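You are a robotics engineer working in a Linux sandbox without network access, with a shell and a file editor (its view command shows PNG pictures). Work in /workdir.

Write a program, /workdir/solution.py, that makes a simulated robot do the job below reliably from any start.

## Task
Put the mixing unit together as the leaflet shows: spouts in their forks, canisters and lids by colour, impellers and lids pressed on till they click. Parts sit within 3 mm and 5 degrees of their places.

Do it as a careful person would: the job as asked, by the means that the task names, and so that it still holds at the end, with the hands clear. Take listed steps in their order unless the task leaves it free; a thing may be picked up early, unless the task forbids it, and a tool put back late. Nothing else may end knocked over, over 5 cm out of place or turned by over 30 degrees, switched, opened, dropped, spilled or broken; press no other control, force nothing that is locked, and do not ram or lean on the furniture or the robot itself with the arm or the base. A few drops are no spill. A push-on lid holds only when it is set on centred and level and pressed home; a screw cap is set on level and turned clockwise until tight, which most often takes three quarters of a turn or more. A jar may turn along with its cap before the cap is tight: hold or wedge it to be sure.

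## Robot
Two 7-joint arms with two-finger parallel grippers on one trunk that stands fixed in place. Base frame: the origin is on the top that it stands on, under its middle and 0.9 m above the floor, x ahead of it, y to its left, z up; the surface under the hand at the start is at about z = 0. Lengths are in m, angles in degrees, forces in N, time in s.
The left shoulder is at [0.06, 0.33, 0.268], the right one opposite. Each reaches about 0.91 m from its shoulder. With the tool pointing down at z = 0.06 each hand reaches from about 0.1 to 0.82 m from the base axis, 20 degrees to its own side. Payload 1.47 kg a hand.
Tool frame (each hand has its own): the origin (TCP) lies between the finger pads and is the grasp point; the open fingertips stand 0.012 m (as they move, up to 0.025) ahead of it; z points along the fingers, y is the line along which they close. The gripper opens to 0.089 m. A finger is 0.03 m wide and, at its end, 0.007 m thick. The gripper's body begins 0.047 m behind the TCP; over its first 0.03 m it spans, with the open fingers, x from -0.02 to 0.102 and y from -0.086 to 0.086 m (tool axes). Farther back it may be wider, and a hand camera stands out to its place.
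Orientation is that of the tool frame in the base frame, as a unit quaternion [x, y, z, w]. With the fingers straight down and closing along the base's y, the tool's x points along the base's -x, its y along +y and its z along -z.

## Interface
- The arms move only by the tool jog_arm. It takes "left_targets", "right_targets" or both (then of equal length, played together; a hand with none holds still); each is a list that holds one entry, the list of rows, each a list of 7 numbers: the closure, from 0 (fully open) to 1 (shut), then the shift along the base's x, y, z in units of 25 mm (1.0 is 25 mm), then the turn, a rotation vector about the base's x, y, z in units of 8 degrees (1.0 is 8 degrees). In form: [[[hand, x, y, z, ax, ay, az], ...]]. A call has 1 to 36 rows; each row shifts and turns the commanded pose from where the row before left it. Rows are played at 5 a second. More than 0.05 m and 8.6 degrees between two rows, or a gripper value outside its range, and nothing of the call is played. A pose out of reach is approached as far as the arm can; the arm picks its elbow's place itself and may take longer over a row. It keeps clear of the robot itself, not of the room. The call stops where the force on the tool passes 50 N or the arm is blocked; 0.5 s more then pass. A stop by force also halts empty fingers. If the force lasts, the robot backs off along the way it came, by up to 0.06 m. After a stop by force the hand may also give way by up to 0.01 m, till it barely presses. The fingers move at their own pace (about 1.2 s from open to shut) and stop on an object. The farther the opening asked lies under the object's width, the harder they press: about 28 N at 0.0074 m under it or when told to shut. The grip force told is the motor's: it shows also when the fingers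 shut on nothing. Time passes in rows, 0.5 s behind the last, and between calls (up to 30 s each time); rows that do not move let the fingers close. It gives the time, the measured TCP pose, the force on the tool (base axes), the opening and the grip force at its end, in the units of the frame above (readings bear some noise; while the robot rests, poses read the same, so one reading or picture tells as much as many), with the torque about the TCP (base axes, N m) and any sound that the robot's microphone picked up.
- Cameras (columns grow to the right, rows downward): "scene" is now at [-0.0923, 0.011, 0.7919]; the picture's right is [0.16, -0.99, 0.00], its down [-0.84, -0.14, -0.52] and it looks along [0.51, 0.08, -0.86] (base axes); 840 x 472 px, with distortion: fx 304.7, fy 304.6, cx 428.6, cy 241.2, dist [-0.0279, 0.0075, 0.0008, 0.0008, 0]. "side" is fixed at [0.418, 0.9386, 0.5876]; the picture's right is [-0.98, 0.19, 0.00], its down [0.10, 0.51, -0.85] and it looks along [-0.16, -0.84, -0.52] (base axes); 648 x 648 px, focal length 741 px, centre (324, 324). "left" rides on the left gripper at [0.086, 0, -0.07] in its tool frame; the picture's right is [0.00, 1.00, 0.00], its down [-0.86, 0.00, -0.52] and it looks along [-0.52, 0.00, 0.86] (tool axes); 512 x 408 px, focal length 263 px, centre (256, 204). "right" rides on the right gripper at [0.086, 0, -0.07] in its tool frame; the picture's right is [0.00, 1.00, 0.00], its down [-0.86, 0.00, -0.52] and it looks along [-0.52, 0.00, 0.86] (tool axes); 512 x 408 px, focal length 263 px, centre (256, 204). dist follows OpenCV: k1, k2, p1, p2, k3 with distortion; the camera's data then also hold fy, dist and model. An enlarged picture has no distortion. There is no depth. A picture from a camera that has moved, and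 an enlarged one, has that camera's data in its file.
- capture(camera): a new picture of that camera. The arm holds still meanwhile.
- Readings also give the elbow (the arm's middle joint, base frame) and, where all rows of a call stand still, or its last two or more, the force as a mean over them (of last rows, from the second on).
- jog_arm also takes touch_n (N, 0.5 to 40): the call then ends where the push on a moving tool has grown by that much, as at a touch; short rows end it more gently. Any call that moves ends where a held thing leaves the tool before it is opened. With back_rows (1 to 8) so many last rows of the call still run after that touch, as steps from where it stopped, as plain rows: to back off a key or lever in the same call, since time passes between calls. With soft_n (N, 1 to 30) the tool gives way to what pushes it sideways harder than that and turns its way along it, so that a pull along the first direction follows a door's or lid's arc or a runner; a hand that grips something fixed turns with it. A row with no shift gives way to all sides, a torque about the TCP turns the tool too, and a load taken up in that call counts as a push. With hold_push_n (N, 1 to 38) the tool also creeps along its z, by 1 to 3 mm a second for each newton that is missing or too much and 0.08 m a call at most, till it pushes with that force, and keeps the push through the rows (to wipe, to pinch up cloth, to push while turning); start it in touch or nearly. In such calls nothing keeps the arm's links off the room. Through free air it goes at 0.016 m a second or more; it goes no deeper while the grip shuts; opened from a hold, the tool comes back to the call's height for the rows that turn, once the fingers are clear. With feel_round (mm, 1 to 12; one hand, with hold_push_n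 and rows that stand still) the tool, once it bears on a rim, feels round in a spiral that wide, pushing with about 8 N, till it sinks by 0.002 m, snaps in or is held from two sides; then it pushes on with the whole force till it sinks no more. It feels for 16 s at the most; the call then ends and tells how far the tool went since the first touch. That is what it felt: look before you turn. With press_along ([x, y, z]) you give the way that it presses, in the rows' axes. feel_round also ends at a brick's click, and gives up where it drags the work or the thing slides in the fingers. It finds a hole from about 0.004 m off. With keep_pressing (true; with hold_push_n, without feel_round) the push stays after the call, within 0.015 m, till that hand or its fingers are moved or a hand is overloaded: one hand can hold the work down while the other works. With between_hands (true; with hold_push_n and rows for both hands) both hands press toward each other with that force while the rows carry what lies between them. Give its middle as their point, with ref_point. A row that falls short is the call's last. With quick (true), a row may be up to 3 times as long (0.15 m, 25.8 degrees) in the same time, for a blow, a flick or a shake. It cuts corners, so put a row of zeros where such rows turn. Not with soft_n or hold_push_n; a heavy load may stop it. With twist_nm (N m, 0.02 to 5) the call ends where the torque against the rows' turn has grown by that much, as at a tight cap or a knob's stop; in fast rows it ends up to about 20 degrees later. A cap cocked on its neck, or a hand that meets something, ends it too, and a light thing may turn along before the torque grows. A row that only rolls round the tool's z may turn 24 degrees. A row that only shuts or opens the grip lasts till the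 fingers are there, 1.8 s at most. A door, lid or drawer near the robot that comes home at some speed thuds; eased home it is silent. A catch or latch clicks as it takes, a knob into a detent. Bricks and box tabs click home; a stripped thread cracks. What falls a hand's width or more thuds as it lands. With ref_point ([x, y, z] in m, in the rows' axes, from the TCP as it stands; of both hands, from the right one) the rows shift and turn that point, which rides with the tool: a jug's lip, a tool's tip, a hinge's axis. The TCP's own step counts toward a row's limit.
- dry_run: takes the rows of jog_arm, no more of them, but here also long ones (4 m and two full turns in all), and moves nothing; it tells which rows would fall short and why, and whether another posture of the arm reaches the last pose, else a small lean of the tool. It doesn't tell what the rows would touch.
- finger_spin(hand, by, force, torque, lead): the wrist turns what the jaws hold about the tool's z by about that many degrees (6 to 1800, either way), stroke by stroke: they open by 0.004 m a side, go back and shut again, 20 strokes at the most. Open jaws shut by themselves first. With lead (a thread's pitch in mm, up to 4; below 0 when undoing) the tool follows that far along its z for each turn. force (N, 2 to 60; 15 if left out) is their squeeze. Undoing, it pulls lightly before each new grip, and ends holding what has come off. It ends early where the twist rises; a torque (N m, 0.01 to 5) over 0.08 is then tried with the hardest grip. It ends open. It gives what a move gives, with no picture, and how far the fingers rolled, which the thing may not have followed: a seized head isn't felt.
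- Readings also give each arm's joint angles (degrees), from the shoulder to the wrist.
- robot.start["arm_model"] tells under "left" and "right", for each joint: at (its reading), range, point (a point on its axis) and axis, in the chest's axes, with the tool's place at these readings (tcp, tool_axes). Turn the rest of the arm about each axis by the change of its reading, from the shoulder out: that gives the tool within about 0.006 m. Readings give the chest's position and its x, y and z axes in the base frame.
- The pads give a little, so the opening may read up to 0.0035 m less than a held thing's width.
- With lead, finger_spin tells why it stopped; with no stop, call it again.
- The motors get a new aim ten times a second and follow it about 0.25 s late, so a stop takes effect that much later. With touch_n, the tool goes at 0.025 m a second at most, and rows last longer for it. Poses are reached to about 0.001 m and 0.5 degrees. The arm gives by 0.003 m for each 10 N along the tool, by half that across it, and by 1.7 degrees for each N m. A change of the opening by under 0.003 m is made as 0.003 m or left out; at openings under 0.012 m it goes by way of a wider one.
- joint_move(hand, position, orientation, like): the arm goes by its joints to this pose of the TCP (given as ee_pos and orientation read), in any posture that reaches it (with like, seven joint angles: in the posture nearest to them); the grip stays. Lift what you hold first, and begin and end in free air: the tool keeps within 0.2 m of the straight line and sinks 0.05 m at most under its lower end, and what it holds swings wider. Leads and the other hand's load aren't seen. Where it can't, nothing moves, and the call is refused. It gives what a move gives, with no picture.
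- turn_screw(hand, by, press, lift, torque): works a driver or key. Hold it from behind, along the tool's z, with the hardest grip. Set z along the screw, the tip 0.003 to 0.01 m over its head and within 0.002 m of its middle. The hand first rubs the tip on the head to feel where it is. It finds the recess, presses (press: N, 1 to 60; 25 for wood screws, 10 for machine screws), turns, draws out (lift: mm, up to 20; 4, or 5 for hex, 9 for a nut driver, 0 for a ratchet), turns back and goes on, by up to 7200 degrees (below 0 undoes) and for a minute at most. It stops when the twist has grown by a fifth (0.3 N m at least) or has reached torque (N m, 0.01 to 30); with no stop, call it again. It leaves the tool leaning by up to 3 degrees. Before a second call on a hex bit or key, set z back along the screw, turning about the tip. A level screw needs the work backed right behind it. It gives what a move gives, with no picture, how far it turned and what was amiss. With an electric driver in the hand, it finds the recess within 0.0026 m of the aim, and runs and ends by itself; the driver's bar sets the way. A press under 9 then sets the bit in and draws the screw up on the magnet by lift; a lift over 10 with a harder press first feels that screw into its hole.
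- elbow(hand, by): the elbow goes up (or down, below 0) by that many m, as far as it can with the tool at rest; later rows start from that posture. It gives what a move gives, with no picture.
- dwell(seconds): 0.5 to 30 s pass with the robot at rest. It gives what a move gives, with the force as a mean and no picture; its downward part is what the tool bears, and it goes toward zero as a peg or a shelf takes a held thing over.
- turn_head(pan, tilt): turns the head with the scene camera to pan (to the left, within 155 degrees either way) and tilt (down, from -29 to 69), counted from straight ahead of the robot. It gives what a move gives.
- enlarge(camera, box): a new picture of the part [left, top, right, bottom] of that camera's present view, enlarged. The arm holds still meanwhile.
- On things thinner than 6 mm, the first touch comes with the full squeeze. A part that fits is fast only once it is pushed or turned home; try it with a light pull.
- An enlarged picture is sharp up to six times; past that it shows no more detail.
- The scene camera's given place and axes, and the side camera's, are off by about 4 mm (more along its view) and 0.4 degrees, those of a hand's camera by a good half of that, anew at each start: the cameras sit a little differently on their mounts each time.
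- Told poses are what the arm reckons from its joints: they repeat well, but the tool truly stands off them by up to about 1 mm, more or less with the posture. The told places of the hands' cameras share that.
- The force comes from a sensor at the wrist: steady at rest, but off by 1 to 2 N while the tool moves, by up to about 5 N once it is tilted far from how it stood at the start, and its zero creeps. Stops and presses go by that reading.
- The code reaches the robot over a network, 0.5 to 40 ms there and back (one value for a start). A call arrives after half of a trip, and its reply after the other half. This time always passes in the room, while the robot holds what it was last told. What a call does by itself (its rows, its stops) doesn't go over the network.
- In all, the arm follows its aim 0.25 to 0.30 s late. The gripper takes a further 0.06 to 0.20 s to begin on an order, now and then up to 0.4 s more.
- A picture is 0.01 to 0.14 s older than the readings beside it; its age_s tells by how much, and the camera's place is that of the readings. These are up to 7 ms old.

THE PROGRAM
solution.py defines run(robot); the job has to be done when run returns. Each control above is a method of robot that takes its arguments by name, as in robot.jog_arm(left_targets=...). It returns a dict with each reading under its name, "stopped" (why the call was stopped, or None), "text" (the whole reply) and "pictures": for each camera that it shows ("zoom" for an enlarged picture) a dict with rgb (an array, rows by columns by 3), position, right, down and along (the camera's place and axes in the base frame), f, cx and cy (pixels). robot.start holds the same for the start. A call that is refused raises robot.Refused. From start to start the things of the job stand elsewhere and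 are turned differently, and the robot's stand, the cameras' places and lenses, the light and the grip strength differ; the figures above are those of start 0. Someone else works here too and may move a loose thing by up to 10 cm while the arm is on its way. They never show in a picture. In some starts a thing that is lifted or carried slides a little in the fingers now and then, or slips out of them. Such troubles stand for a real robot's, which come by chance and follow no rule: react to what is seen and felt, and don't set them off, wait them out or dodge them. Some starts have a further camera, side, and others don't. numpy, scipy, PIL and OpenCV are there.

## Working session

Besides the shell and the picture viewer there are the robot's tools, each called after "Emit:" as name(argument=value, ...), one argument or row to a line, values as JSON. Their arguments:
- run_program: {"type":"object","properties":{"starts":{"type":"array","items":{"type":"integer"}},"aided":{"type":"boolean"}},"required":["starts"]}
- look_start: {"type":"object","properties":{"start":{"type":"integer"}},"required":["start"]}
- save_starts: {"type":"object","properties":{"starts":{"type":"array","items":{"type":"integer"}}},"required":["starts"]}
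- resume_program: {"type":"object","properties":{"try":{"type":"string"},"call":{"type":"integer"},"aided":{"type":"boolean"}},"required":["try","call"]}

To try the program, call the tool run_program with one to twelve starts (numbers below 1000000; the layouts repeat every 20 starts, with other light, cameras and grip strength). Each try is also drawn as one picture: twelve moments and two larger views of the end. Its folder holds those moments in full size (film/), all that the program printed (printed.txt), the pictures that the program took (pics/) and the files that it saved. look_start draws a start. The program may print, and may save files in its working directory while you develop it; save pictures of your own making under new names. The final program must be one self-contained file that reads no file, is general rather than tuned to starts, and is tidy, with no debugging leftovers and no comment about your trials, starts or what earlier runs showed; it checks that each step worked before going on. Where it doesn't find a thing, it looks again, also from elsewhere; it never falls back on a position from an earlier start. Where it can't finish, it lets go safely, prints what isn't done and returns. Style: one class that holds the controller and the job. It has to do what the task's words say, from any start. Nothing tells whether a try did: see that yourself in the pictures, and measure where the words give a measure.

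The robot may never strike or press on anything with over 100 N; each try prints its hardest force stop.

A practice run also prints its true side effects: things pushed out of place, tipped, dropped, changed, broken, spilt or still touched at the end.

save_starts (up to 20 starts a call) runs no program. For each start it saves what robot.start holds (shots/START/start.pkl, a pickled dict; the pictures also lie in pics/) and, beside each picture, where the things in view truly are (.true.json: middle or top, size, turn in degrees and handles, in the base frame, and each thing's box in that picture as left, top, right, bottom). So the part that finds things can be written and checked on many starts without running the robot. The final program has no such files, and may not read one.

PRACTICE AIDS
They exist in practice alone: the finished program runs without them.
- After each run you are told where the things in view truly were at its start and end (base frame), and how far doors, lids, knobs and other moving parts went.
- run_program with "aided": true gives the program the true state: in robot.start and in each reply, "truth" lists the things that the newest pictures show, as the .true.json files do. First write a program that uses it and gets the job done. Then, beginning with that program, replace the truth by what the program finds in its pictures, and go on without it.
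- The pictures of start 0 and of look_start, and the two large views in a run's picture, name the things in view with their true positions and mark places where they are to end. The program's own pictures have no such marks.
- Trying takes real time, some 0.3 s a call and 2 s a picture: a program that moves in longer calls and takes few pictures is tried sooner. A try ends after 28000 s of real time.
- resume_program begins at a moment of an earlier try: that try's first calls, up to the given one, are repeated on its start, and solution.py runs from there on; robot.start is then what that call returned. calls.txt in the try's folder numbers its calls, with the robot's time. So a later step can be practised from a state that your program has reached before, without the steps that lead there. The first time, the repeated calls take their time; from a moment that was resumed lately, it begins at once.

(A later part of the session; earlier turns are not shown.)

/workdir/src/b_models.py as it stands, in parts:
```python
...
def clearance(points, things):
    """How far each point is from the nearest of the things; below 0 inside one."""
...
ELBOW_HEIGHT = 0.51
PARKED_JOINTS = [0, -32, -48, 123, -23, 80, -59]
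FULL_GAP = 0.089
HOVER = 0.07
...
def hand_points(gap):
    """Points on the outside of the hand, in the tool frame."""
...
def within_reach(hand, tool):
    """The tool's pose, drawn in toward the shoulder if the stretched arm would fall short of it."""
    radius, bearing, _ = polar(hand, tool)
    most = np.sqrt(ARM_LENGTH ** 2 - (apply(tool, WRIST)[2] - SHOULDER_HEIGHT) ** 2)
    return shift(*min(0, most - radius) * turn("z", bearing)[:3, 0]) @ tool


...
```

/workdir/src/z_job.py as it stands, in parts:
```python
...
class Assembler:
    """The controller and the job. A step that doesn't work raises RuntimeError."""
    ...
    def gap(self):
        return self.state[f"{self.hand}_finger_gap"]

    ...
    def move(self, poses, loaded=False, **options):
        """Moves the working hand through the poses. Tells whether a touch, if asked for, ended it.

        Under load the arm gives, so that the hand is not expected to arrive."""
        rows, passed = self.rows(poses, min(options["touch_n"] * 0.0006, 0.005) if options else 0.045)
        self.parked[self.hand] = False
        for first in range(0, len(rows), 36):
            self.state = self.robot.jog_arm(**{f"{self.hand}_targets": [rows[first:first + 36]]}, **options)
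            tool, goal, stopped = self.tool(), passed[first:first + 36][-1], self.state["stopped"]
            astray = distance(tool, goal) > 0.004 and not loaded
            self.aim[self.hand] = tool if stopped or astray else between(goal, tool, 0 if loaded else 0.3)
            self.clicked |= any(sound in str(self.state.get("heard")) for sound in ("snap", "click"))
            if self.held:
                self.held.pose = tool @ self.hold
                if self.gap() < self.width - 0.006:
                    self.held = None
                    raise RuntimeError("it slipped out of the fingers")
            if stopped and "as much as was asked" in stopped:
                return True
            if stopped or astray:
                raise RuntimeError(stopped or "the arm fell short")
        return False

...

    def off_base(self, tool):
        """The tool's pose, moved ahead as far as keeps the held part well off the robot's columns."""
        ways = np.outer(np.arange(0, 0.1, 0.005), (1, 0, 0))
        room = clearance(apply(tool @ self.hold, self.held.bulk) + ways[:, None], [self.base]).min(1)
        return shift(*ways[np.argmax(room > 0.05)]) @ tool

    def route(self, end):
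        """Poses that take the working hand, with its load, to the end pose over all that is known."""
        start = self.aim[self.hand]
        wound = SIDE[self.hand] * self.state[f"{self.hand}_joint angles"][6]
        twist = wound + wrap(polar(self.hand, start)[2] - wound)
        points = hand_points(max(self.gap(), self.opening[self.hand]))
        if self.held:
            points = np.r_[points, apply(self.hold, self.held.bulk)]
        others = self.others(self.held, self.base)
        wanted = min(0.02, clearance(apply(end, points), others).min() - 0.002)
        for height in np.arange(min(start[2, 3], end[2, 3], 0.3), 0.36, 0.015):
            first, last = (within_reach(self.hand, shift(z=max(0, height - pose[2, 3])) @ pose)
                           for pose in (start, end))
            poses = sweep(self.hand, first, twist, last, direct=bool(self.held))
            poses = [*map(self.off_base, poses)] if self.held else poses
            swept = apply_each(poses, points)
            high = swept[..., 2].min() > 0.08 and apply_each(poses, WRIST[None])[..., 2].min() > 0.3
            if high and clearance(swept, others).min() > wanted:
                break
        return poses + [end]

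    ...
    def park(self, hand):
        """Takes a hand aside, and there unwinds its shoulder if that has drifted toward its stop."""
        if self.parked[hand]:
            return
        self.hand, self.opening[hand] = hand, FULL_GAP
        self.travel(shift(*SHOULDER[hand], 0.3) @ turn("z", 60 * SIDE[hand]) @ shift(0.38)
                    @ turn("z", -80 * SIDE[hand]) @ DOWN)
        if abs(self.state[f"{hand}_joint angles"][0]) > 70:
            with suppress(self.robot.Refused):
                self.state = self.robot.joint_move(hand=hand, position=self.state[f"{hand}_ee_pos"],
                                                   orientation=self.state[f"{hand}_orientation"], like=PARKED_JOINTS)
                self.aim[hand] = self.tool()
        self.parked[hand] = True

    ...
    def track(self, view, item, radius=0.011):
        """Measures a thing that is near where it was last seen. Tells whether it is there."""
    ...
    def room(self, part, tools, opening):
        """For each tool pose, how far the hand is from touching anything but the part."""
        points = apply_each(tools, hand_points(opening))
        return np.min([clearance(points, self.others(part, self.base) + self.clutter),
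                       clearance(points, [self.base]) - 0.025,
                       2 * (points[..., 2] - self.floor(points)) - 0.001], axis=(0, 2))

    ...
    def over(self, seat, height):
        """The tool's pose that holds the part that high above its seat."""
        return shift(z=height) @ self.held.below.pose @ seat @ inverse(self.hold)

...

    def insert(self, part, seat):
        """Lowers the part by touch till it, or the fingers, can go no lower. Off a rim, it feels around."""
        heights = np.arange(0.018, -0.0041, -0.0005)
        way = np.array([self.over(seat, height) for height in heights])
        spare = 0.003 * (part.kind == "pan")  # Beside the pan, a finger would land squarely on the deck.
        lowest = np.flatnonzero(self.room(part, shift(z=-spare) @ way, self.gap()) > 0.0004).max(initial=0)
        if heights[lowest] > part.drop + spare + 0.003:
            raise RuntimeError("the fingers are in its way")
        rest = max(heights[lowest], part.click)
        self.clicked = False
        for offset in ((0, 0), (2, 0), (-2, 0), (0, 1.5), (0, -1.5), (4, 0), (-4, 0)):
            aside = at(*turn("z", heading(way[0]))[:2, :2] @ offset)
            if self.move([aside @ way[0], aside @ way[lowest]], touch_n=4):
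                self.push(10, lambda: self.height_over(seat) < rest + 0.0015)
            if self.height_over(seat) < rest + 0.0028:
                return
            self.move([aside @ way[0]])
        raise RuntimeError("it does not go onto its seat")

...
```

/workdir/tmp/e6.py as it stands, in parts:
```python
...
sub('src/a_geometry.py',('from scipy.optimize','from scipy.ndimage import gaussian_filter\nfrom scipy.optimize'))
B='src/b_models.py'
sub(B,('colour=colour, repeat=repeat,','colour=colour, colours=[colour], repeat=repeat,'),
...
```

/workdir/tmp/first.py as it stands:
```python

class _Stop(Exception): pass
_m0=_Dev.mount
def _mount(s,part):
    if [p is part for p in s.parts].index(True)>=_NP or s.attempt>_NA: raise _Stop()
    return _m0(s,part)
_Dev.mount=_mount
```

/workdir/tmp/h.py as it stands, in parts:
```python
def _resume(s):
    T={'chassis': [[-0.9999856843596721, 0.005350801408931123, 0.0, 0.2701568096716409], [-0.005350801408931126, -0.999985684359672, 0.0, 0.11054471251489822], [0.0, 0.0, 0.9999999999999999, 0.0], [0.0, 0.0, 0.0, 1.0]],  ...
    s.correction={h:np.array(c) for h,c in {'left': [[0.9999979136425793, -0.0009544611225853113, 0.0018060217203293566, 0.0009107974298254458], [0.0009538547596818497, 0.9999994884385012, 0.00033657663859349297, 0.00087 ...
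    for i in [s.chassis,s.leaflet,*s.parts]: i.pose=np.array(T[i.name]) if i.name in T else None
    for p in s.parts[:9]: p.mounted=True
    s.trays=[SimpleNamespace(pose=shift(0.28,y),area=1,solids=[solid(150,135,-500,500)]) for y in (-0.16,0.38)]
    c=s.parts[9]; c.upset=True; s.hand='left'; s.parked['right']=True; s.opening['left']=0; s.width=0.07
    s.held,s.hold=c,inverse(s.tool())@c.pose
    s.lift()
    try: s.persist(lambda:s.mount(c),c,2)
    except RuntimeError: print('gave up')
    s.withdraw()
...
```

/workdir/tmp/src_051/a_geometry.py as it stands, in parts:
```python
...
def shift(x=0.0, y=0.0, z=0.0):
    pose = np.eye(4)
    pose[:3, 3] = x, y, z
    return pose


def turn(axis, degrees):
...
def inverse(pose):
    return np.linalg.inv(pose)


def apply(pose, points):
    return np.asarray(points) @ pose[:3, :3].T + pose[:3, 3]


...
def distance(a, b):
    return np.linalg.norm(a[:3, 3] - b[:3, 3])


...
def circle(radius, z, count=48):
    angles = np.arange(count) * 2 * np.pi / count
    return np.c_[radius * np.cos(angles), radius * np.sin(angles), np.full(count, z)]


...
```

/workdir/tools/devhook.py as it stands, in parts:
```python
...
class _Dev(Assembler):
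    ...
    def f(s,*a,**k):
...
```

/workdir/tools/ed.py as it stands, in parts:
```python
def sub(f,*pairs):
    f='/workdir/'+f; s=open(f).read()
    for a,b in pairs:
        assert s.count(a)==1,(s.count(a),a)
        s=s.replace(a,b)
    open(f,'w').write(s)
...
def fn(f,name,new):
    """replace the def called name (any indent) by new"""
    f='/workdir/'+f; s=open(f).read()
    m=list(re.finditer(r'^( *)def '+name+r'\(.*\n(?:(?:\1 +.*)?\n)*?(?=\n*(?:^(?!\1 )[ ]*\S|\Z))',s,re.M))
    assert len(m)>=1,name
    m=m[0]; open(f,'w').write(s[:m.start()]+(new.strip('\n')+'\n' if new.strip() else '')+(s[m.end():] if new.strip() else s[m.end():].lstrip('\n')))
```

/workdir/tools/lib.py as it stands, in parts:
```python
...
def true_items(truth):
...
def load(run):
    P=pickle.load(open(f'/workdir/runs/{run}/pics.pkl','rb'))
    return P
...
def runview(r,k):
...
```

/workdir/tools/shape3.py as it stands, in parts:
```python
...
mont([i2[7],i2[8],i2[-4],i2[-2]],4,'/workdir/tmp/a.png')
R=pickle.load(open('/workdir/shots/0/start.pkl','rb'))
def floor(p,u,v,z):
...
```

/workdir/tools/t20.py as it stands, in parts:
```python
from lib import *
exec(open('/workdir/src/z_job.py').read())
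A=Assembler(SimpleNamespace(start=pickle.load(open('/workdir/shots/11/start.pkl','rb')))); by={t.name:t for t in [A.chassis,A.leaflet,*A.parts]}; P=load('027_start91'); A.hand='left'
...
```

```bash
cd /workdir && export OMP_NUM_THREADS=1 && cat > tools/t49.py <<'E'
from lib import *
exec(open('/workdir/src/z_job.py').read())
st=pickle.load(open('/workdir/shots/0/start.pkl','rb'))
R={'funnel':[],'cover':[]}
for r in sys.argv[1:]:
    r=os.path.basename(r); P=load(r)
    for name in ('tea funnel','coffee funnel','tea cover','coffee cover'):
        ks=[i for i,m in enumerate(P) if m['step']=='bring '+name]
        if len(ks)<2: continue
        out=[]
        for k in ks[-2:]:
            v,T,m=runview(r,k)
            A=Assembler(SimpleNamespace(start=st)); A.hand=m['cam']; A.tool=lambda h=None:m['tool']
            for i in [A.chassis,A.leaflet,*A.parts]: i.pose=m['things'].get(i.name)
            j=[p.name for p in A.parts].index(name); p=A.parts[j]
            for q in A.parts[:j]: q.mounted=True
            y=-.05 if 'tea' in name else .05
            meas=[f[2] for f in m['fits'] if f[0]==p.below.name][-1]
            d=lambda:((inverse(A.chassis.pose)@meas)[:2,3]-(.018,y))*1000
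            out+=[*d()]; A.track(v,A.chassis,0.004); out+=[*d()]
        tr=[np.nan]*2
        if m['truth']:
            I=true_items(m['truth']); c=[t for t in I if t.kind=='chassis']; b=[t for t in I if t.kind==p.below.kind and distance(t.pose,meas)<.01]
            if c and b: tr=((inverse(c[0].pose)@b[0].pose)[:2,3]-(.018,y))*1000
        print(r,name,np.round([*out,*tr],1),flush=True); R[p.kind].append([*out,*tr])
for k,x in R.items(): x=np.array(x); print(k,'mean',np.nanmean(x,0),'rms',np.sqrt(np.nanmean(x**2,0)))
E
cd tools; (python t49.py ../runs/036_start* > ../tmp/a.txt 2>&1 &) ; python t49.py ../runs/024_start{63,64,67,70} ../runs/023_start* 2>&1 | tail -45; sleep 20; tail -52 ../tmp/a.txt
```

```text
024_start63 tea funnel [ 0.2  0.2  0.3 -0.1  0.4  0.5  0.3  0.   0.5  0. ]
024_start63 coffee funnel [ 0.1  0.1  0.1 -0.   0.2 -0.1 -0.   0.   0.5 -1. ]
024_start63 tea cover [ 0.7  0.2  0.5 -0.2  0.4 -0.   0.7 -0.   1.  -1. ]
024_start63 coffee cover [ 1.   0.   0.4 -0.1  0.7  0.1  0.8 -0.1  1.  -1. ]
024_start64 tea funnel [ 0.2  0.2 -0.2  0.3  0.3  0.6 -0.2  0.4 -0.5  0. ]
024_start64 coffee funnel [ 0.8 -0.8  0.1 -0.1  1.  -0.9  0.5 -0.5  0.5 -1. ]
024_start64 tea cover [ 0.3  0.4 -0.   0.2  0.3  0.5  0.4  0.1 -1.   0. ]
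024_start64 coffee cover [ 0.2 -0.1  0.5 -0.5 -0.  -0.3  0.3 -0.3  0.  -1. ]
024_start67 tea funnel [ 0.9  0.1  0.2  0.3  0.8 -0.1  0.3  0.5  0.5  1. ]
024_start67 coffee funnel [ 1.  -0.7  0.7 -0.2  0.7 -0.6  1.3 -0.4  0.5  0. ]
024_start67 tea cover [0.5 0.3 0.5 0.3 0.8 0.2 0.4 0.5 0.  1. ]
024_start67 coffee cover [ 0.7 -1.3  0.6 -0.7  0.6 -1.2  0.7 -0.9  0.  -1. ]
024_start70 tea funnel [-0.6 -0.5  0.2 -0.6 -0.6 -0.3 -0.1 -0.7  0.5 -1. ]
024_start70 coffee funnel [-0.3  0.6  0.3  0.6 -0.2  0.5  0.   0.6  0.5  0. ]
024_start70 tea cover [-0.6 -0.6 -0.5 -0.8 -0.9 -0.8 -0.6 -0.7  0.  -1. ]
024_start70 coffee cover [0.2 0.8 0.4 0.7 0.3 0.6 0.4 0.7 1.  1. ]
023_start61 tea funnel [ 1.5 -0.3  0.5  0.1  1.5 -0.1  1.1 -0.   0.5  0. ]
023_start61 coffee funnel [ 0.9 -0.3  0.  -0.1  0.8 -0.3  0.9 -0.4  0.5 -0. ]
023_start61 tea cover [1.  0.3 0.8 0.3 1.  0.3 1.  0.3 0.  0. ]
023_start61 coffee cover [ 1.3 -0.6  0.4 -0.3  1.  -0.8  1.  -0.5  0.  -1. ]
023_start63 tea funnel [ 0.4 -0.4  0.4 -0.5  0.5 -0.5  0.4 -0.5  0.5 -1. ]
023_start63 coffee funnel [ 0.4  0.1 -0.  -0.1  0.4  0.   0.2 -0.   0.5 -0. ]
023_start63 tea cover [ 0.6  0.3  0.5 -0.1  0.6  0.3  0.7  0.2 -0.   0. ]
023_start63 coffee cover [ 0.6  0.5  0.1  0.2  0.3  0.5  0.4  0.3  0.  -0. ]
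023_start66 tea funnel [0.4 0.3 0.  0.4 0.1 0.2 0.1 0.5 0.5 1. ]
023_start66 coffee funnel [ 0.3 -0.4  0.7 -0.2  0.1 -0.2  0.6 -0.3  0.5 -0. ]
023_start66 tea cover [ 0.   0.4 -0.2  0.6 -0.7  0.6 -0.1  0.6  0.   1. ]
023_start66 coffee cover [ 0.2 -0.3  0.5  0.3 -0.  -0.3  0.2  0.   0.  -0. ]
023_start74 tea funnel [ 0.2  0.2 -0.5 -0.  -0.1  0.2 -0.4  0.1 -0.5  0. ]
023_start74 coffee funnel [ 0.2  0.5  0.1  0.4 -0.1  0.5  0.2  0.6  0.5 -0. ]
023_start74 tea cover [-0.3  0.1 -0.7 -0.  -0.7  0.3 -0.5  0.1 -1.   0. ]
023_start74 coffee cover [0.4 1.  0.3 1.2 0.2 1.1 0.4 1.2 0.  1. ]
funnel mean [ 0.41 -0.07  0.17  0.01  0.36 -0.03  0.33 -0.    0.37 -0.13] rms [0.64 0.41 0.34 0.32 0.62 0.42 0.56 0.43 0.5  0.61]
cover mean [ 0.44  0.1   0.27  0.07  0.24  0.07  0.39  0.1   0.06 -0.13] rms [0.64 0.56 0.49 0.52 0.61 0.59 0.6  0.53 0.56 0.79]
036_start100 tea funnel [0.2 0.8 0.2 0.8 0.2 1.  0.2 1.  nan nan]
036_start100 coffee funnel [0.6 0.5 0.6 0.5 0.5 0.7 0.5 0.7 nan nan]
036_start100 tea cover [0.9 0.1 0.9 0.1 0.8 0.2 0.8 0.2 nan nan]
036_start100 coffee cover [0.4 1.6 0.4 1.6 0.5 1.6 0.5 1.6 nan nan]
036_start103 tea funnel [-0.3  0.2  0.1 -0.1 -0.3 -0.   0.   0.   nan  nan]
036_start103 coffee funnel [-0.8  0.4 -0.7 -0.1 -0.9  0.  -0.8  0.1  nan  nan]
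036_start103 tea cover [-0.3  0.3 -0.1 -0.  -0.7  0.5 -0.2  0.1  nan  nan]
036_start103 coffee cover [-1.3  0.6 -1.3  0.2 -1.4  0.4 -1.3  0.3  nan  nan]
036_start104 tea funnel [-0.5  0.3  0.5  0.2 -0.5  0.1  0.   0.3  nan  nan]
036_start104 coffee funnel [-0.8 -0.5 -0.2  0.  -0.7 -0.3 -0.5 -0.2  nan  nan]
036_start104 tea cover [-1.  -0.1 -0.2  0.1 -0.9 -0.  -0.7  0.   nan  nan]
036_start104 coffee cover [-1.  -0.5 -0.5 -0.3 -0.9 -0.6 -0.9 -0.4  nan  nan]
036_start106 tea funnel [ 0.2 -0.   0.1 -0.2  0.2  0.1  0.2 -0.2  nan  nan]
036_start106 coffee funnel [ 0.2 -0.3 -0.  -0.1 -0.  -0.2  0.1 -0.2  nan  nan]
036_start106 tea cover [ 0.3 -0.4  0.2 -0.3  0.3 -0.2  0.3 -0.4  nan  nan]
036_start106 coffee cover [-0.2 -1.1 -0.1 -0.9 -0.3 -0.9 -0.3 -1.2  nan  nan]
036_start107 tea funnel [ 0.2  0.1 -0.  -0.  -0.2  0.1  0.1  0.   nan  nan]
036_start107 coffee funnel [0.4 0.4 0.4 0.3 0.6 0.3 0.4 0.4 nan nan]
036_start107 tea cover [-0.3 -1.2 -0.2  0.  -0.4 -1.1 -0.3 -0.3  nan  nan]
036_start107 coffee cover [-0.1 -1.4  0.3 -0.5 -0.2 -1.5  0.1 -0.9  nan  nan]
036_start109 tea funnel [ 0.3 -0.3  0.4 -0.1  0.4 -0.3  0.1 -0.1  nan  nan]
036_start109 coffee funnel [-0.3  0.1  0.5  0.  -0.4  0.2  0.3  0.1  nan  nan]
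036_start109 tea cover [-0.1 -0.2  0.4  0.2  0.2 -0.1  0.1  0.3  nan  nan]
036_start109 coffee cover [-1.3 -0.3 -0.2 -0.  -1.6 -0.3 -0.9 -0.2  nan  nan]
036_start110 tea funnel [0.1 0.1 0.4 0.  0.6 0.1 0.3 0.1 nan nan]
036_start110 coffee funnel [-0.1 -0.4 -0.2  0.  -0.2 -0.  -0.   0.   nan  nan]
036_start110 tea cover [-0.5  0.1  0.1 -0.1 -0.3 -0.1 -0.3 -0.1  nan  nan]
036_start110 coffee cover [ 0.5 -0.2 -0.4  0.6 -0.4  0.7  0.   0.5  nan  nan]
036_start111 tea funnel [ 0.6  0.1  0.3 -0.   0.4 -0.1  0.4 -0.1  nan  nan]
036_start111 coffee funnel [-0.6 -0.1 -0.1  0.5 -0.4 -0.  -0.4  0.3  nan  nan]
036_start111 tea cover [-0.3 -0.7  0.  -0.5  0.  -0.5 -0.3 -0.6  nan  nan]
036_start111 coffee cover [-0.6  0.4 -0.4  0.5 -0.7  0.  -0.6  0.4  nan  nan]
036_start112 tea funnel [-0.1 -0.2  0.1 -0.3 -0.3 -0.7  0.  -0.4  nan  nan]
036_start112 coffee funnel [-0.  -0.1  0.2 -0.5  0.1 -0.3 -0.  -0.7  nan  nan]
036_start112 tea cover [-0.3 -0.2 -0.3 -0.4 -0.5 -0.3 -0.3 -0.2  nan  nan]
036_start112 coffee cover [ 0.2 -0.1  0.6 -0.4  0.3 -0.4  0.3 -0.5  nan  nan]
036_start115 tea funnel [ 0.2 -0.3 -0.4 -0.1  0.3  0.  -0.1 -0.2  nan  nan]
036_start115 coffee funnel [ 0.2 -0.1 -0.2 -0.1  0.2  0.1  0.2 -0.1  nan  nan]
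036_start115 tea cover [-0.1  0.6 -0.2  0.4 -0.1  0.7 -0.2  0.6  nan  nan]
036_start115 coffee cover [-0.5  0.6 -0.3  0.6 -0.4  0.6 -0.4  0.5  nan  nan]
036_start117 tea funnel [-0.5 -0.3 -0.4  0.1 -0.5 -0.1 -0.4 -0.   nan  nan]
036_start117 coffee funnel [-0.4 -0.2 -0.4  0.1 -0.4 -0.1 -0.4 -0.   nan  nan]
036_start117 tea cover [-0.9 -0.2 -0.6  0.  -0.6  0.  -0.8 -0.   nan  nan]
036_start117 coffee cover [ 0.1 -0.1 -0.2  0.6 -0.2  0.  -0.   0.3  nan  nan]
036_start119 tea funnel [ 1.1  0.1  0.6 -0.3  0.7  0.2  0.9 -0.1  nan  nan]
036_start119 coffee funnel [0.1 0.7 0.1 0.8 0.3 0.9 0.1 0.8 nan nan]
036_start119 tea cover [ 0.5 -0.2  0.6 -0.1  0.3 -0.1  0.6 -0.1  nan  nan]
036_start119 coffee cover [-0.3  0.7 -0.1  1.2 -0.1  0.7 -0.3  0.8  nan  nan]
/workdir/tools/t49.py:26: RuntimeWarning: Mean of empty slice
  for k,x in R.items(): x=np.array(x); print(k,'mean',np.nanmean(x,0),'rms',np.sqrt(np.nanmean(x**2,0)))
funnel mean [-0.01  0.04  0.08  0.05 -0.02  0.07  0.05  0.06   nan   nan] rms [0.45 0.33 0.35 0.31 0.43 0.37 0.36 0.38  nan  nan]
cover mean [-0.26 -0.08 -0.06  0.11 -0.31 -0.02 -0.21  0.03   nan   nan] rms [0.62 0.65 0.47 0.55 0.65 0.65 0.55 0.56  nan  nan]
```

```bash
cd /workdir && python - <<'E'
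import sys; sys.path.insert(0,'tools')
from ed import *
sub('src/z_job.py',
('''    def insert(self, part, seat):
''','''    def centring(self, part):
        """A shift, within a stacked part's play, that leads back toward the stack's axis."""
        if part.kind not in ("funnel", "cover"):
            return np.eye(4)
        chamber = part.below if part.kind == "funnel" else part.below.below
        way = (self.chassis.pose @ chamber.seat - part.below.pose)[:2, 3]
        return shift(*np.clip(0.6 * way, -0.0007, 0.0007))

    def insert(self, part, seat):
'''),
("way = np.array([self.over(seat, height) for height in heights])","way = self.centring(part) @ [self.over(seat, height) for height in heights]"))
E
(cat tmp/first.py; echo '_NP=2;_NA=5') > tmp/h.py; tools/build.sh tmp/h.py
```

```text
built
```

Emit:
resume_program(
  try="051_start156",
  call=1,
)

```text
start 156: the program ran to its end; ended at 287 s after 193 calls; force stops 0; side effects: none; picture: runs/057_start156/film.png
truly, at the start (base frame, m): mixer chassis middle [0.27, 0.16, 0.063], turned -90.0 degrees; mixer drip pan middle [0.184, 0.432, 0.014], turned -90.0 degrees; blue whipper chamber middle [0.204, -0.03, 0.025], turned -90.0 degrees; white mixer funnel middle [0.293, -0.025, 0.023], turned -90.0 degrees; black steam cover middle [0.38, -0.025, 0.012], turned -90.0 degrees; green tea canister middle [0.33, 0.43, 0.039], turned -90.0 degrees; blue whipper chamber middle [0.204, -0.115, 0.025], turned -90.0 degrees; white mixer funnel middle [0.293, -0.112, 0.023], turned -90.0 degrees; black steam cover middle [0.38, -0.112, 0.012], turned -90.0 degrees; brown coffee canister middle [0.331, 0.343, 0.039], turned -90.0 degrees; red impeller middle [0.19, -0.197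, 0.015], turned -90.0 degrees; green canister lid middle [0.36, -0.2, 0.012], turned -90.0 degrees; red impeller middle [0.265, -0.197, 0.015], turned -90.0 degrees; brown canister lid middle [0.355, 0.517, 0.012], turned -90.0 degrees; chutney bowl middle [0.54, 0.39, 0.019], turned -180.0 degrees; samosa middle [0.52, 0.215, 0.032], turned 90.0 degrees
truly, at the end (base frame, m): mixer chassis middle [0.27, 0.16, 0.063], turned -90.0 degrees; mixer drip pan middle [0.182, 0.161, 0.018], turned 90.0 degrees; blue whipper chamber middle [0.204, -0.03, 0.025], turned -90.0 degrees; white mixer funnel middle [0.293, -0.025, 0.023], turned -90.0 degrees; black steam cover middle [0.38, -0.025, 0.012], turned -90.0 degrees; green tea canister middle [0.33, 0.43, 0.039], turned -90.0 degrees; blue whipper chamber middle [0.204, -0.115, 0.025], turned -90.0 degrees; white mixer funnel middle [0.293, -0.112, 0.023], turned -90.0 degrees; black steam cover middle [0.38, -0.112, 0.012], turned -90.0 degrees; brown coffee canister middle [0.331, 0.343, 0.039], turned -90.0 degrees; red impeller middle [0.252, 0.21, 0.059], turned 123.0 degrees; green canister lid middle [0.36, -0.2, 0.012], turned -90.0 degrees; red impeller middle [0.265, -0.197, 0.015], turned -90.0 degrees; brown canister lid middle [0.355, 0.517, 0.012], turned -90.0 degrees; yellow canister tray middle [0.28, 0.43, 0.006], turned -90.0 degrees; samosa middle [0.52, 0.215, 0.032], turned 90.0 degrees
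survey: the chassis is not where it was
survey: the arm fell short
survey: the chassis is not where it was
survey: the arm fell short
pan: it is not where it was
CRASH
```

Emit:
resume_program(
  try="051_start153",
  call=1,
)

```text
start 153: the program ran to its end; ended at 107 s after 74 calls; force stops 0; side effects: none; picture: runs/058_start153/film.png
truly, at the start (base frame, m): mixer chassis middle [0.27, 0.06, 0.063], turned -90.0 degrees; mixer drip pan middle [0.166, 0.308, 0.014], turned 87.0 degrees; blue whipper chamber middle [0.176, -0.107, 0.025], turned -114.0 degrees; white mixer funnel middle [0.293, -0.125, 0.023], turned -90.0 degrees; black steam cover middle [0.38, -0.125, 0.012], turned -90.0 degrees; green tea canister middle [0.331, 0.33, 0.039], turned -90.0 degrees; blue whipper chamber middle [0.204, -0.215, 0.025], turned -90.0 degrees; white mixer funnel middle [0.293, -0.212, 0.023], turned -90.0 degrees; black steam cover middle [0.38, -0.212, 0.012], turned -90.0 degrees; brown coffee canister middle [0.331, 0.243, 0.039], turned -90.0 degrees; red impeller middle [0.152, -0.297, 0.015], turned -61.0 degrees; green canister lid middle [0.36, -0.3, 0.012], turned -90.0 degrees; red impeller middle [0.24, -0.292, 0.015], turned 165.0 degrees; brown canister lid middle [0.277, 0.417, 0.012], turned -51.0 degrees; mixing unit leaflet middle [0.555, -0.23, 0.133], turned -90.0 degrees; yellow draining tray middle [0.28, -0.21, 0.006], turned -90.0 degrees
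truly, at the end (base frame, m): mixer chassis middle [0.27, 0.06, 0.063], turned -90.0 degrees; mixer drip pan middle [0.166, 0.308, 0.014], turned 87.0 degrees; blue whipper chamber middle [0.176, -0.107, 0.025], turned -114.0 degrees; white mixer funnel middle [0.293, -0.125, 0.023], turned -90.0 degrees; black steam cover middle [0.38, -0.125, 0.012], turned -90.0 degrees; green tea canister middle [0.331, 0.33, 0.039], turned -90.0 degrees; blue whipper chamber middle [0.204, -0.215, 0.025], turned -90.0 degrees; white mixer funnel middle [0.293, -0.212, 0.023], turned -90.0 degrees; black steam cover middle [0.38, -0.212, 0.012], turned -90.0 degrees; brown coffee canister middle [0.331, 0.243, 0.039], turned -90.0 degrees; red impeller middle [0.152, -0.297, 0.015], turned -61.0 degrees; green canister lid middle [0.36, -0.3, 0.012], turned -90.0 degrees; red impeller middle [0.24, -0.292, 0.015], turned 165.0 degrees; brown canister lid middle [0.277, 0.417, 0.012], turned -51.0 degrees; yellow canister tray middle [0.28, 0.33, 0.006], turned -90.0 degrees; chai jug middle [0.25, 0.641, 0.05], turned 90.0 degrees
pan: the arm fell short
pan: the arm fell short
pan: the arm fell short
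pan: the arm fell short
pan: the arm fell short
pan: the arm fell short
pan: the arm fell short
pan: the arm fell short
pan: the arm fell short
pan: the arm fell short
Not mounted: pan, tea impeller, coffee impeller, tea chamber, coffee chamber, tea funnel, coffee funnel, tea cover, coffee cover, tea canister, coffee canister, tea lid, coffee lid
The hand is not clear: the arm fell short
```

```bash
cd /workdir; n=$(grep -n "MOUNT" runs/058_start153/log.txt | head -1 | cut -d: -f1); tail -n +$((n-8)) runs/058_start153/log.txt | sed 's/jog_arm //; s/_targets//' | cut -c1-330 | head -50; echo ------; sed 's/jog_arm //; s/_targets//; s/ F \[[^]]*\]//' runs/057_start156/log.txt | cut -c1-260 | head -62
```

```text
 scan  left
  #34 t79.6 left=13 [295.2, 266.3, 185.5] F [0.1, 0.1, -0.2] g 0.0887 J [28, -47, -11, 161, -10, 66, -55] E 506  
  #35 pic 10 left f269
 scan  left
  #36 t83.3 left=15 [250.4, 659.5, 300.0] F [0.3, 0.0, -0.4] g 0.0887 J [-3, -30, -46, 123, -21, 79, -61] E 541  
  #38 t88.2 right=21 [261.8, -140.9, 185.8] F [0.1, -0.1, 0.1] g 0.0887 J [71, -41, -26, 156, -19, 64, -49] E 520  
  #39 pic 11 right f269
    disc tea lid 0.90 (359.7,-298.9,4.0 h-0.3 t0.0) 0.5s
MOUNT PAN right
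 take pan right
 approach pan right
 note_clutter pan right
  #40 t91.9 right=1 [261.7, -140.9, 185.7] F [0.0, -0.2, -0.1] g 0.06 J [71, -41, -26, 156, -19, 64, -49] E 519  
  #41 dry {'right hand would fall short': 'row 6, 7, 8 (row 6: the arm would meet the other arm; short by 0.025 m and 1.0 degrees; another posture of the arm reaches the last pose)'}
  #43 t98.2 right=29 [166.0, 237.4, 156.6] F [0.1, -0.1, -0.3] g 0.06 J [85, 24, -7, 97, 4, 59, 169] E 514  {'right hand out of reach, approached as far as the arm can': 'row 28 (row 28: the arm would meet the other arm; short by 0.003 m and 1.0 degrees)'}
 !! the arm fell short
 recover pan right
  #44 dry {'right hand would fall short': 'row 2 (row 2: the arm would meet the other arm; short by 0.07 m and 0.0 degrees; no clear posture reaches the last pose from here; it does with the tool turned by [1.0, 30.0, 0.0] degrees about the base axes)'}
  #45 dry {'right hand would fall short': 'row 1 (row 1: the arm would meet the other arm; short by 0.07 m and 0.0 degrees; no clear posture reaches the last pose from here; it does with the tool turned by [1.0, 30.0, 0.0] degrees about the base axes)'}
  #46 t99.1 right=2 [165.6, 237.1, 156.2] F [-0.2, -0.1, 0.1] g 0.06 J [85, 24, -7, 97, 4, 59, 169] E 514  {'right hand out of reach, approached as far as the arm can': 'row 1 (row 1: the arm would meet the other arm; short by 0.035 m and 0.0 degrees)'}
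 !! the arm fell short
 recover pan right
  #47 dry {'right hand would fall short': 'row 2 (row 2: the arm would meet the other arm; short by 0.07 m and 0.0 degrees; no clear posture reaches the last pose from here; it does with the tool turned by [1.0, 30.0, 0.0] degrees about the base axes)'}
  #48 dry {'right hand would fall short': 'row 1 (row 1: the arm would meet the other arm; short by 0.07 m and 0.0 degrees; no clear posture reaches the last pose from here; it does with the tool turned by [1.0, 30.0, 0.0] degrees about the base axes)'}
  #49 t99.9 right=2 [165.6, 237.1, 156.2] F [-0.1, -0.2, 0.0] g 0.06 J [85, 24, -7, 97, 4, 59, 169] E 514  {'right hand out of reach, approached as far as the arm can': 'row 1 (row 1: the arm would meet the other arm; short by 0.035 m and 0.0 degrees)'}
 !! the arm fell short
 recover pan right
  #50 dry {'right hand would fall short': 'row 2 (row 2: the arm would meet the other arm; short by 0.07 m and 0.0 degrees; no clear posture reaches the last pose from here; it does with the tool turned by [1.0, 30.0, 0.0] degrees about the base axes)'}
  #51 dry {'right hand would fall short': 'row 1 (row 1: the arm would meet the other arm; short by 0.07 m and 0.0 degrees; no clear posture reaches the last pose from here; it does with the tool turned by [1.0, 30.0, 0.0] degrees about the base axes)'}
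  #52 t100.7 right=2 [165.6, 237.1, 156.2] F [-0.1, -0.1, 0.0] g 0.06 J [85, 24, -7, 97, 4, 59, 169] E 514  {'right hand out of reach, approached as far as the arm can': 'row 1 (row 1: the arm would meet the other arm; short by 0.035 m and 0.0 degrees)'}
 !! the arm fell short
 recover pan right
  #53 dry {'right hand would fall short': 'row 2 (row 2: the arm would meet the other arm; short by 0.07 m and 0.0 degrees; no clear posture reaches the last pose from here; it does with the tool turned by [1.0, 30.0, 0.0] degrees about the base axes)'}
  #54 dry {'right hand would fall short': 'row 1 (row 1: the arm would meet the other arm; short by 0.07 m and 0.0 degrees; no clear posture reaches the last pose from here; it does with the tool turned by [1.0, 30.0, 0.0] degrees about the base axes)'}
  #55 t101.5 right=2 [165.6, 237.1, 156.2] F [-0.1, -0.2, 0.1] g 0.06 J [85, 24, -7, 97, 4, 59, 169] E 514  {'right hand out of reach, approached as far as the arm can': 'row 1 (row 1: the arm would meet the other arm; short by 0.035 m and 0.0 degrees)'}
 !! the arm fell short
 recover pan right
  #56 dry {'right hand would fall short': 'row 2 (row 2: the arm would meet the other arm; short by 0.07 m and 0.0 degrees; no clear posture reaches the last pose from here; it does with the tool turned by [1.0, 30.0, 0.0] degrees about the base axes)'}
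  #57 dry {'right hand would fall short': 'row 1 (row 1: the arm would meet the other arm; short by 0.07 m and 0.0 degrees; no clear posture reaches the last pose from here; it does with the tool turned by [1.0, 30.0, 0.0] degrees about the base axes)'}
  #58 t102.3 right=2 [165.6, 237.1, 156.2] F [-0.2, -0.2, 0.0] g 0.06 J [85, 24, -7, 97, 4, 59, 169] E 514  {'right hand out of reach, approached as far as the arm can': 'row 1 (row 1: the arm would meet the other arm; short by 0.035 m and 0.0 degrees)'}
 !! the arm fell short
 recover pan right
  #59 dry {'right hand would fall short': 'row 2 (row 2: the arm would meet the other arm; short by 0.07 m and 0.0 degrees; no clear posture reaches the last pose from here; it does with the tool turned by [1.0, 30.0, 0.0] degrees about the base axes)'}
  #60 dry {'right hand would fall short': 'row 1 (row 1: the arm would meet the other arm; short by 0.07 m and 0.0 degrees; no clear posture reaches the last pose from here; it does with the tool turned by [1.0, 30.0, 0.0] degrees about the base axes)'}
  #61 t103.1 right=2 [165.6, 237.1, 156.2] F [-0.1, -0.1, 0.0] g 0.06 J [85, 24, -7, 97, 4, 59, 169] E 514  {'right hand out of reach, approached as far as the arm can': 'row 1 (row 1: the arm would meet the other arm; short by 0.035 m and 0.0 degrees)'}
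 !! the arm fell short
 recover pan right
  #62 dry {'right hand would fall short': 'row 2 (row 2: the arm would meet the other arm; short by 0.07 m and 0.0 degrees; no clear posture reaches the last pose from here; it does with the tool turned by [1.0, 30.0, 0.0] degrees about the base axes)'}
  #63 dry {'right hand would fall short': 'row 1 (row 1: the arm would meet the other arm; short by 0.07 m and 0.0 degrees; no clear posture reaches the last pose from here; it does with the tool turned by [1.0, 30.0, 0.0] degrees about the base axes)'}
  #64 t103.9 right=2 [165.6, 237.1, 156.2] F [-0.1, -0.2, 0.0] g 0.06 J [85, 24, -7, 97, 4, 59, 169] E 514  {'right hand out of reach, approached as far as the arm can': 'row 1 (row 1: the arm would meet the other arm; short by 0.035 m and 0.0 degrees)'}
------
 overview  None
  #1 t7.7 left=3 [249.5, 659.0, 300.1] g 0.0888 J [-42, -20, -16, 124, -6, 75, -75] E 560  
  #2 t13.0 right=24 [249.4, -659.3, 300.0] g 0.0888 J [-13, -26, -39, 124, -16, 77, -65] E 550  
  #3 t14.3 turn_head pan=0 tilt=56 [249.8, -659.0, 300.0] g 0.0888 J [-13, -26, -39, 124, -16, 77, -65] E 550  
  #4 pic 0 scene f573
    disc leaflet 0.88 (574.9,-135.9,0.0 h179.5 t0.0) 1.7s
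    disc chassis 0.77 (275.1,162.6,0.0 h179.7 t0.0) 1.1s
  #5 pic 1 scene f573
 calibrate  right
  #7 t21.4 left=19 [238.5, 130.6, 237.4] g 0.0888 J [18, -47, 24, 150, 18, 74, -108] E 504  
  #8 pic 2 left f274
    reg chassis 0.80 d [5.8 1.5 0.0 0.0 0.0 -0.1]
  #10 t25.3 left=16 [312.5, 132.3, 237.3] g 0.0888 J [-14, -42, 42, 142, 28, 74, -27] E 511  
  #11 pic 3 left f273
    reg chassis 0.80 d [-0.3 2.5 0.0 0.0 0.0 0.3]
  #13 t29.1 left=16 [297.7, 205.3, 237.6] g 0.0888 J [-35, -64, 44, 147, 39, 90, 49] E 428  
  #14 pic 4 left f282
    reg chassis 0.75 d [-2.6 -0.7 0.0 0.0 0.0 -0.1]
    corr [-1.0 0.6 0.6 0.1 -0.1 -0.1] chassis (270.4,160.0,0.0 h179.8 t0.0) {'scene': [1.03, 1.01, 0.96], 'left': [1.05, 0.99, 0.96], 'right': [1.0, 1.0, 1.0]}
 calibrate  left
  #15 t33.6 left=18 [249.5, 660.0, 300.1] g 0.0888 J [-54, -19, -5, 124, -2, 75, -78] E 562  
  #17 t41.4 right=36 [297.9, 127.1, 241.2] g 0.0888 J [47, 8, 16, 105, -3, 67, -92] E 550  
  #18 t42.7 right=4 [223.4, 170.8, 236.4] g 0.0888 J [57, 11, 16, 102, -3, 67, -92] E 546  
  #19 pic 5 right f285
    reg chassis 0.80 d [0.8 -0.7 0.0 0.0 0.0 0.0]
  #20 dry {'right hand would fall short': 'row 2, 3, 4, 5, 6, 7, 8, 9 (row 2: the arm would meet the other arm; short by 0.008 m and 11.0 degrees; another posture of the arm reaches the last pose)'}
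  #21 dry {'right hand would fall short': 'row 2, 3, 4, 5, 6, 7, 8, 9, 10 (row 2: the arm would meet the other arm; short by 0.007 m and 11.0 degrees; another posture of the arm reaches the last pose)'}
  #22 dry {'right hand would fall short': 'row 2, 3, 4, 5, 6, 7, 8 (row 2: the arm would meet the other arm; short by 0.008 m and 11.0 degrees; another posture of the arm reaches the last pose)'}
  #23 dry {'right hand would fall short': 'row 2, 3, 4, 5, 6, 7, 8, 9, 10, 11 (row 2: the arm would meet the other arm; short by 0.007 m and 11.0 degrees; another posture of the arm reaches the last pose)'}
  #24 dry {'right hand would fall short': 'row 2, 3, 4, 5, 6, 7 (row 2: the arm would meet the other arm; short by 0.009 m and 11.0 degrees; another posture of the arm reaches the last pose)'}
  #25 dry {'right hand would fall short': 'row 2, 3, 4, 5, 6, 7, 8, 9, 10, 11, 12 (row 2: the arm would meet the other arm; short by 0.006 m and 10.0 degrees; another posture of the arm reaches the last pose)'}
  #26 dry {'right hand would fall short': 'row 2, 3, 4, 5, 6 (row 2: the arm would meet the other arm; short by 0.009 m and 11.0 degrees; another posture of the arm reaches the last pose)'}
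  #27 dry {'right hand would fall short': 'row 2, 3, 4, 5, 6, 7, 8, 9, 10, 11, 12, 13 (row 2: the arm would meet the other arm; short by 0.006 m and 10.0 degrees; another posture of the arm reaches the last pose)'}
  #28 dry {'right hand would fall short': 'row 2, 3, 4, 5, 6, 7, 8, 9, 10, 11, 12, 13, 14, 15, 16 (row 2: the arm would meet the other arm; short by 0.005 m and 10.0 degrees; another posture of the arm reaches the last pose)'}
  #29 dry {'right hand would fall short': 'row 2, 3, 4, 5, 6, 7, 8, 9, 10, 11, 12, 13, 14, 15 (row 2: the arm would meet the other arm; short by 0.005 m and 10.0 degrees; another posture of the arm reaches the last pose)'}
  #30 dry {'right hand would fall short': 'row 2, 3, 4, 5, 6, 7, 8, 9, 10, 11, 12, 13, 14, 15, 16, 17 (row 2: the arm would meet the other arm; short by 0.004 m and 10.0 degrees; another posture of the arm reaches the last pose)'}
  #31 dry {'right hand would fall short': 'row 2, 3, 4, 5, 6, 7, 8, 9, 10, 11, 12, 13, 14 (row 2: the arm would meet the other arm; short by 0.006 m and 10.0 degrees; another posture of the arm reaches the last pose)'}
  #32 dry {'right hand would fall short': 'row 2, 3, 4, 5, 6, 7, 8, 9, 10, 11, 12, 13, 14, 15, 16, 17, 18 (row 2: the arm would meet the other arm; short by 0.004 m and 10.0 degrees; another posture of the arm reaches the last pose)'}
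  #33 dry {'right hand would fall short': 'row 2, 3, 4, 5, 6, 7, 8, 9, 10, 11, 12, 13 (row 2: the arm would meet the other arm; short by 0.006 m and 10.0 degrees; another posture of the arm reaches the last pose)'}
  #34 dry {'right hand would fall short': 'row 2, 3, 4, 5, 6, 7, 8, 9, 10, 11, 12, 13, 14, 15, 16, 17 (row 2: the arm would meet the other arm; short by 0.003 m and 10.0 degrees; another posture of the arm reaches the last pose)'}
  #35 dry {'right hand would fall short': 'row 2, 3, 4, 5, 6, 7, 8, 9, 10, 11, 12 (row 2: the arm would meet the other arm; short by 0.007 m and 11.0 degrees; another posture of the arm reaches the last pose)'}
 !! the chassis is not where it was
 recover  right
  #36 dry {'right hand would fall short': 'row 2 (row 2: the arm would meet the other arm; short by 0.054 m and 0.0 degrees; another posture of the arm reaches the last pose)'}
  #37 dry {'right hand would fall short': 'row 1 (row 1: the arm would meet the other arm; short by 0.054 m and 0.0 degrees; another posture of the arm reaches the last pose)'}
  #38 t43.6 right=2 [223.5, 171.0, 253.4] g 0.0888 J [57, 10, 16, 100, -3, 70, -93] E 547  {'right hand out of reach, approached as far as the arm can': 'row 1 (row 1: the arm would meet the other arm; short by 0.019 m and 0.0 degrees)'}
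 !! the arm fell short
 recover  right
 overview  right
  #39 t51.4 right=36 [361.3, -594.0, 292.7] g 0.0888 J [-1, -19, -35, 122, -11, 74, -72] E 559  
  #40 t52.7 right=4 [249.9, -659.4, 299.4] g 0.0888 J [-12, -26, -39, 124, -17, 77, -65] E 549  
  #41 t53.7 turn_head pan=0 tilt=56 [249.9, -659.4, 299.3] g 0.0888 J [-12, -26, -39, 124, -17, 77, -65] E 549  
  #42 pic 6 scene f573
    disc chassis 0.77 (275.0,162.6,0.0 h179.7 t0.0) 1.4s
  #43 pic 7 scene f573
 calibrate  right
  #44 dry {'right hand would fall short': 'row 12, 13 (row 12: the arm would meet the other arm; short by 0.028 m and 3.0 degrees; no clear posture reaches the last pose from here; it does with the tool turned by [7.0, 13.0, 0.0] degrees about the base axes)'}
  #45 dry {'right hand would fall short': 'row 12, 13 (row 12: the arm would meet the other arm; short by 0.024 m and 2.0 degrees; no clear posture reaches the last pose from here; it does with the tool turned by [0.0, 15.0, 0.0] degrees about the base axes)'}
  #47 t62.9 right=36 [303.7, 129.8, 240.7] g 0.0888 J [48, 10, 16, 103, -3, 68, -91] E 548  
  #48 t64.2 right=4 [228.6, 174.4, 235.9] g 0.0888 J [58, 12, 16, 101, -4, 67, -91] E 544  
  #49 pic 8 right f281
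    reg chassis 0.83 d [5.6 1.3 0.0 0.0 0.0 0.1]
```

```bash
cd /workdir && grep -n "def circle" -A5 src/a_geometry.py; python - <<'E'
import sys; sys.path.insert(0,'tools')
from ed import *
fn('src/z_job.py','lift','''
    def retreats(self, height):
        """Ways to back the hand off, the best first: along its axis, straight up, or aslant where there is room."""
        aim, first = self.aim[self.hand], 0.015 * bool(self.held)
        yield [shift(z=first) @ aim, shift(z=first) @ aim @ shift(z=first - height)]
        yield [aim @ shift(z=-height)]
        yield [within_reach(self.hand, shift(z=height) @ aim)]
        for step in np.r_[circle(height / 2, height, 8), circle(height, height / 4, 8)]:
            swept = apply(aim, self.outside()) + np.linspace(step / 6, step, 6)[:, None]
            if clearance(swept, self.others(self.held)).min() > 0:
                yield [shift(*step) @ aim]

    def lift(self, height=HOVER):
        self.move(next(filter(self.passes, self.retreats(height)), [shift(z=height) @ self.aim[self.hand]]))
''')
sub('src/z_job.py',
("""        points = hand_points(max(self.gap(), self.opening[self.hand]))
        if self.held:
            points = np.r_[points, apply(self.hold, self.held.bulk)]
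        others = self.others(self.held, self.base)
""","""        points, others = self.outside(), self.others(self.held, self.base)
"""),
('''    def off_base(self, tool):''','''    def outside(self):
        """Points on the outside of the working hand and of its load, in the tool frame."""
        points = hand_points(max(self.gap(), self.opening[self.hand]))
        return np.r_[points, apply(self.hold, self.held.bulk)] if self.held else points

    def off_base(self, tool):'''),
('''"""Takes a hand aside, and there unwinds its shoulder if that has drifted toward its stop."""''','''"""Takes a hand aside, with its shoulder turned off its stop and out of the other arm's way."""'''),
('''if abs(self.state[f"{hand}_joint angles"][0]) > 70:''','''if not 0 < self.state[f"{hand}_joint angles"][0] < 70:'''))
sub('src/b_models.py',("PARKED_JOINTS = [0, -32, -48, 123, -23, 80, -59]","PARKED_JOINTS = [15, -42, -55, 122, -33, 86, -50]"))
E
cat > tmp/h.py <<'E'

def _resume(s):
    s.hand='right'; s.opening['right']=0.06; s.chassis.pose=shift(.27,.06)@turn('z',180); s.parts[0].pose=shift(.166,.308,.004)@turn('z',-3)
    s.lift(); s.lift(); s.park('right'); s.park('left')
_Dev.run=_resume
E
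tools/build.sh tmp/h.py; sed -n 40,47p runs/058_start153/calls.txt; head -3 runs/058_start153/calls.txt
```

```text
83:def circle(radius, z, count=48):
84-    angles = np.arange(count) * 2 * np.pi / count
85-    return np.c_[radius * np.cos(angles), radius * np.sin(angles), np.full(count, z)]
86-
87-
88-def oblong(half_x, half_y, z, corner=0.0):
built
40 83.3 s jog_arm
41 83.4 s dry_run
42 88.2 s jog_arm
43 88.2 s enlarge
44 91.9 s jog_arm
45 92.0 s dry_run
46 92.0 s dry_run
47 98.2 s jog_arm
1 5.5 s jog_arm
2 5.5 s capture
3 5.6 s capture
```

Emit:
resume_program(
  try="058_start153",
  call=47,
)

```text
start 153: the program ran to its end; ended at 113 s after 22 calls; force stops 0; side effects: none; picture: runs/059_start153/film.png
truly, at the start (base frame, m): mixer chassis middle [0.27, 0.06, 0.063], turned -90.0 degrees; mixer drip pan middle [0.166, 0.308, 0.014], turned 87.0 degrees; blue whipper chamber middle [0.176, -0.107, 0.025], turned -114.0 degrees; white mixer funnel middle [0.293, -0.125, 0.023], turned -90.0 degrees; black steam cover middle [0.38, -0.125, 0.012], turned -90.0 degrees; green tea canister middle [0.331, 0.33, 0.039], turned -90.0 degrees; blue whipper chamber middle [0.204, -0.215, 0.025], turned -90.0 degrees; white mixer funnel middle [0.293, -0.212, 0.023], turned -90.0 degrees; black steam cover middle [0.38, -0.212, 0.012], turned -90.0 degrees; brown coffee canister middle [0.331, 0.243, 0.039], turned -90.0 degrees; red impeller middle [0.152, -0.297, 0.015], turned -61.0 degrees; green canister lid middle [0.36, -0.3, 0.012], turned -90.0 degrees; red impeller middle [0.24, -0.292, 0.015], turned 165.0 degrees; brown canister lid middle [0.277, 0.417, 0.012], turned -51.0 degrees; mixing unit leaflet middle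 [0.555, -0.23, 0.133], turned -90.0 degrees; yellow draining tray middle [0.28, -0.21, 0.006], turned -90.0 degrees
truly, at the end (base frame, m): mixer chassis middle [0.27, 0.06, 0.063], turned -90.0 degrees; mixer drip pan middle [0.166, 0.308, 0.014], turned 87.0 degrees; blue whipper chamber middle [0.176, -0.107, 0.025], turned -114.0 degrees; white mixer funnel middle [0.293, -0.125, 0.023], turned -90.0 degrees; black steam cover middle [0.38, -0.125, 0.012], turned -90.0 degrees; green tea canister middle [0.331, 0.33, 0.039], turned -90.0 degrees; blue whipper chamber middle [0.204, -0.215, 0.025], turned -90.0 degrees; white mixer funnel middle [0.293, -0.212, 0.023], turned -90.0 degrees; black steam cover middle [0.38, -0.212, 0.012], turned -90.0 degrees; brown coffee canister middle [0.331, 0.243, 0.039], turned -90.0 degrees; red impeller middle [0.152, -0.297, 0.015], turned -61.0 degrees; green canister lid middle [0.36, -0.3, 0.012], turned -90.0 degrees; red impeller middle [0.24, -0.292, 0.015], turned 165.0 degrees; brown canister lid middle [0.277, 0.417, 0.012], turned -51.0 degrees; chai jug middle [0.25, 0.641, 0.05], turned 90.0 degrees; sugar cube middle [0.243, 0.786, 0.01], turned 90.0 degrees
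```

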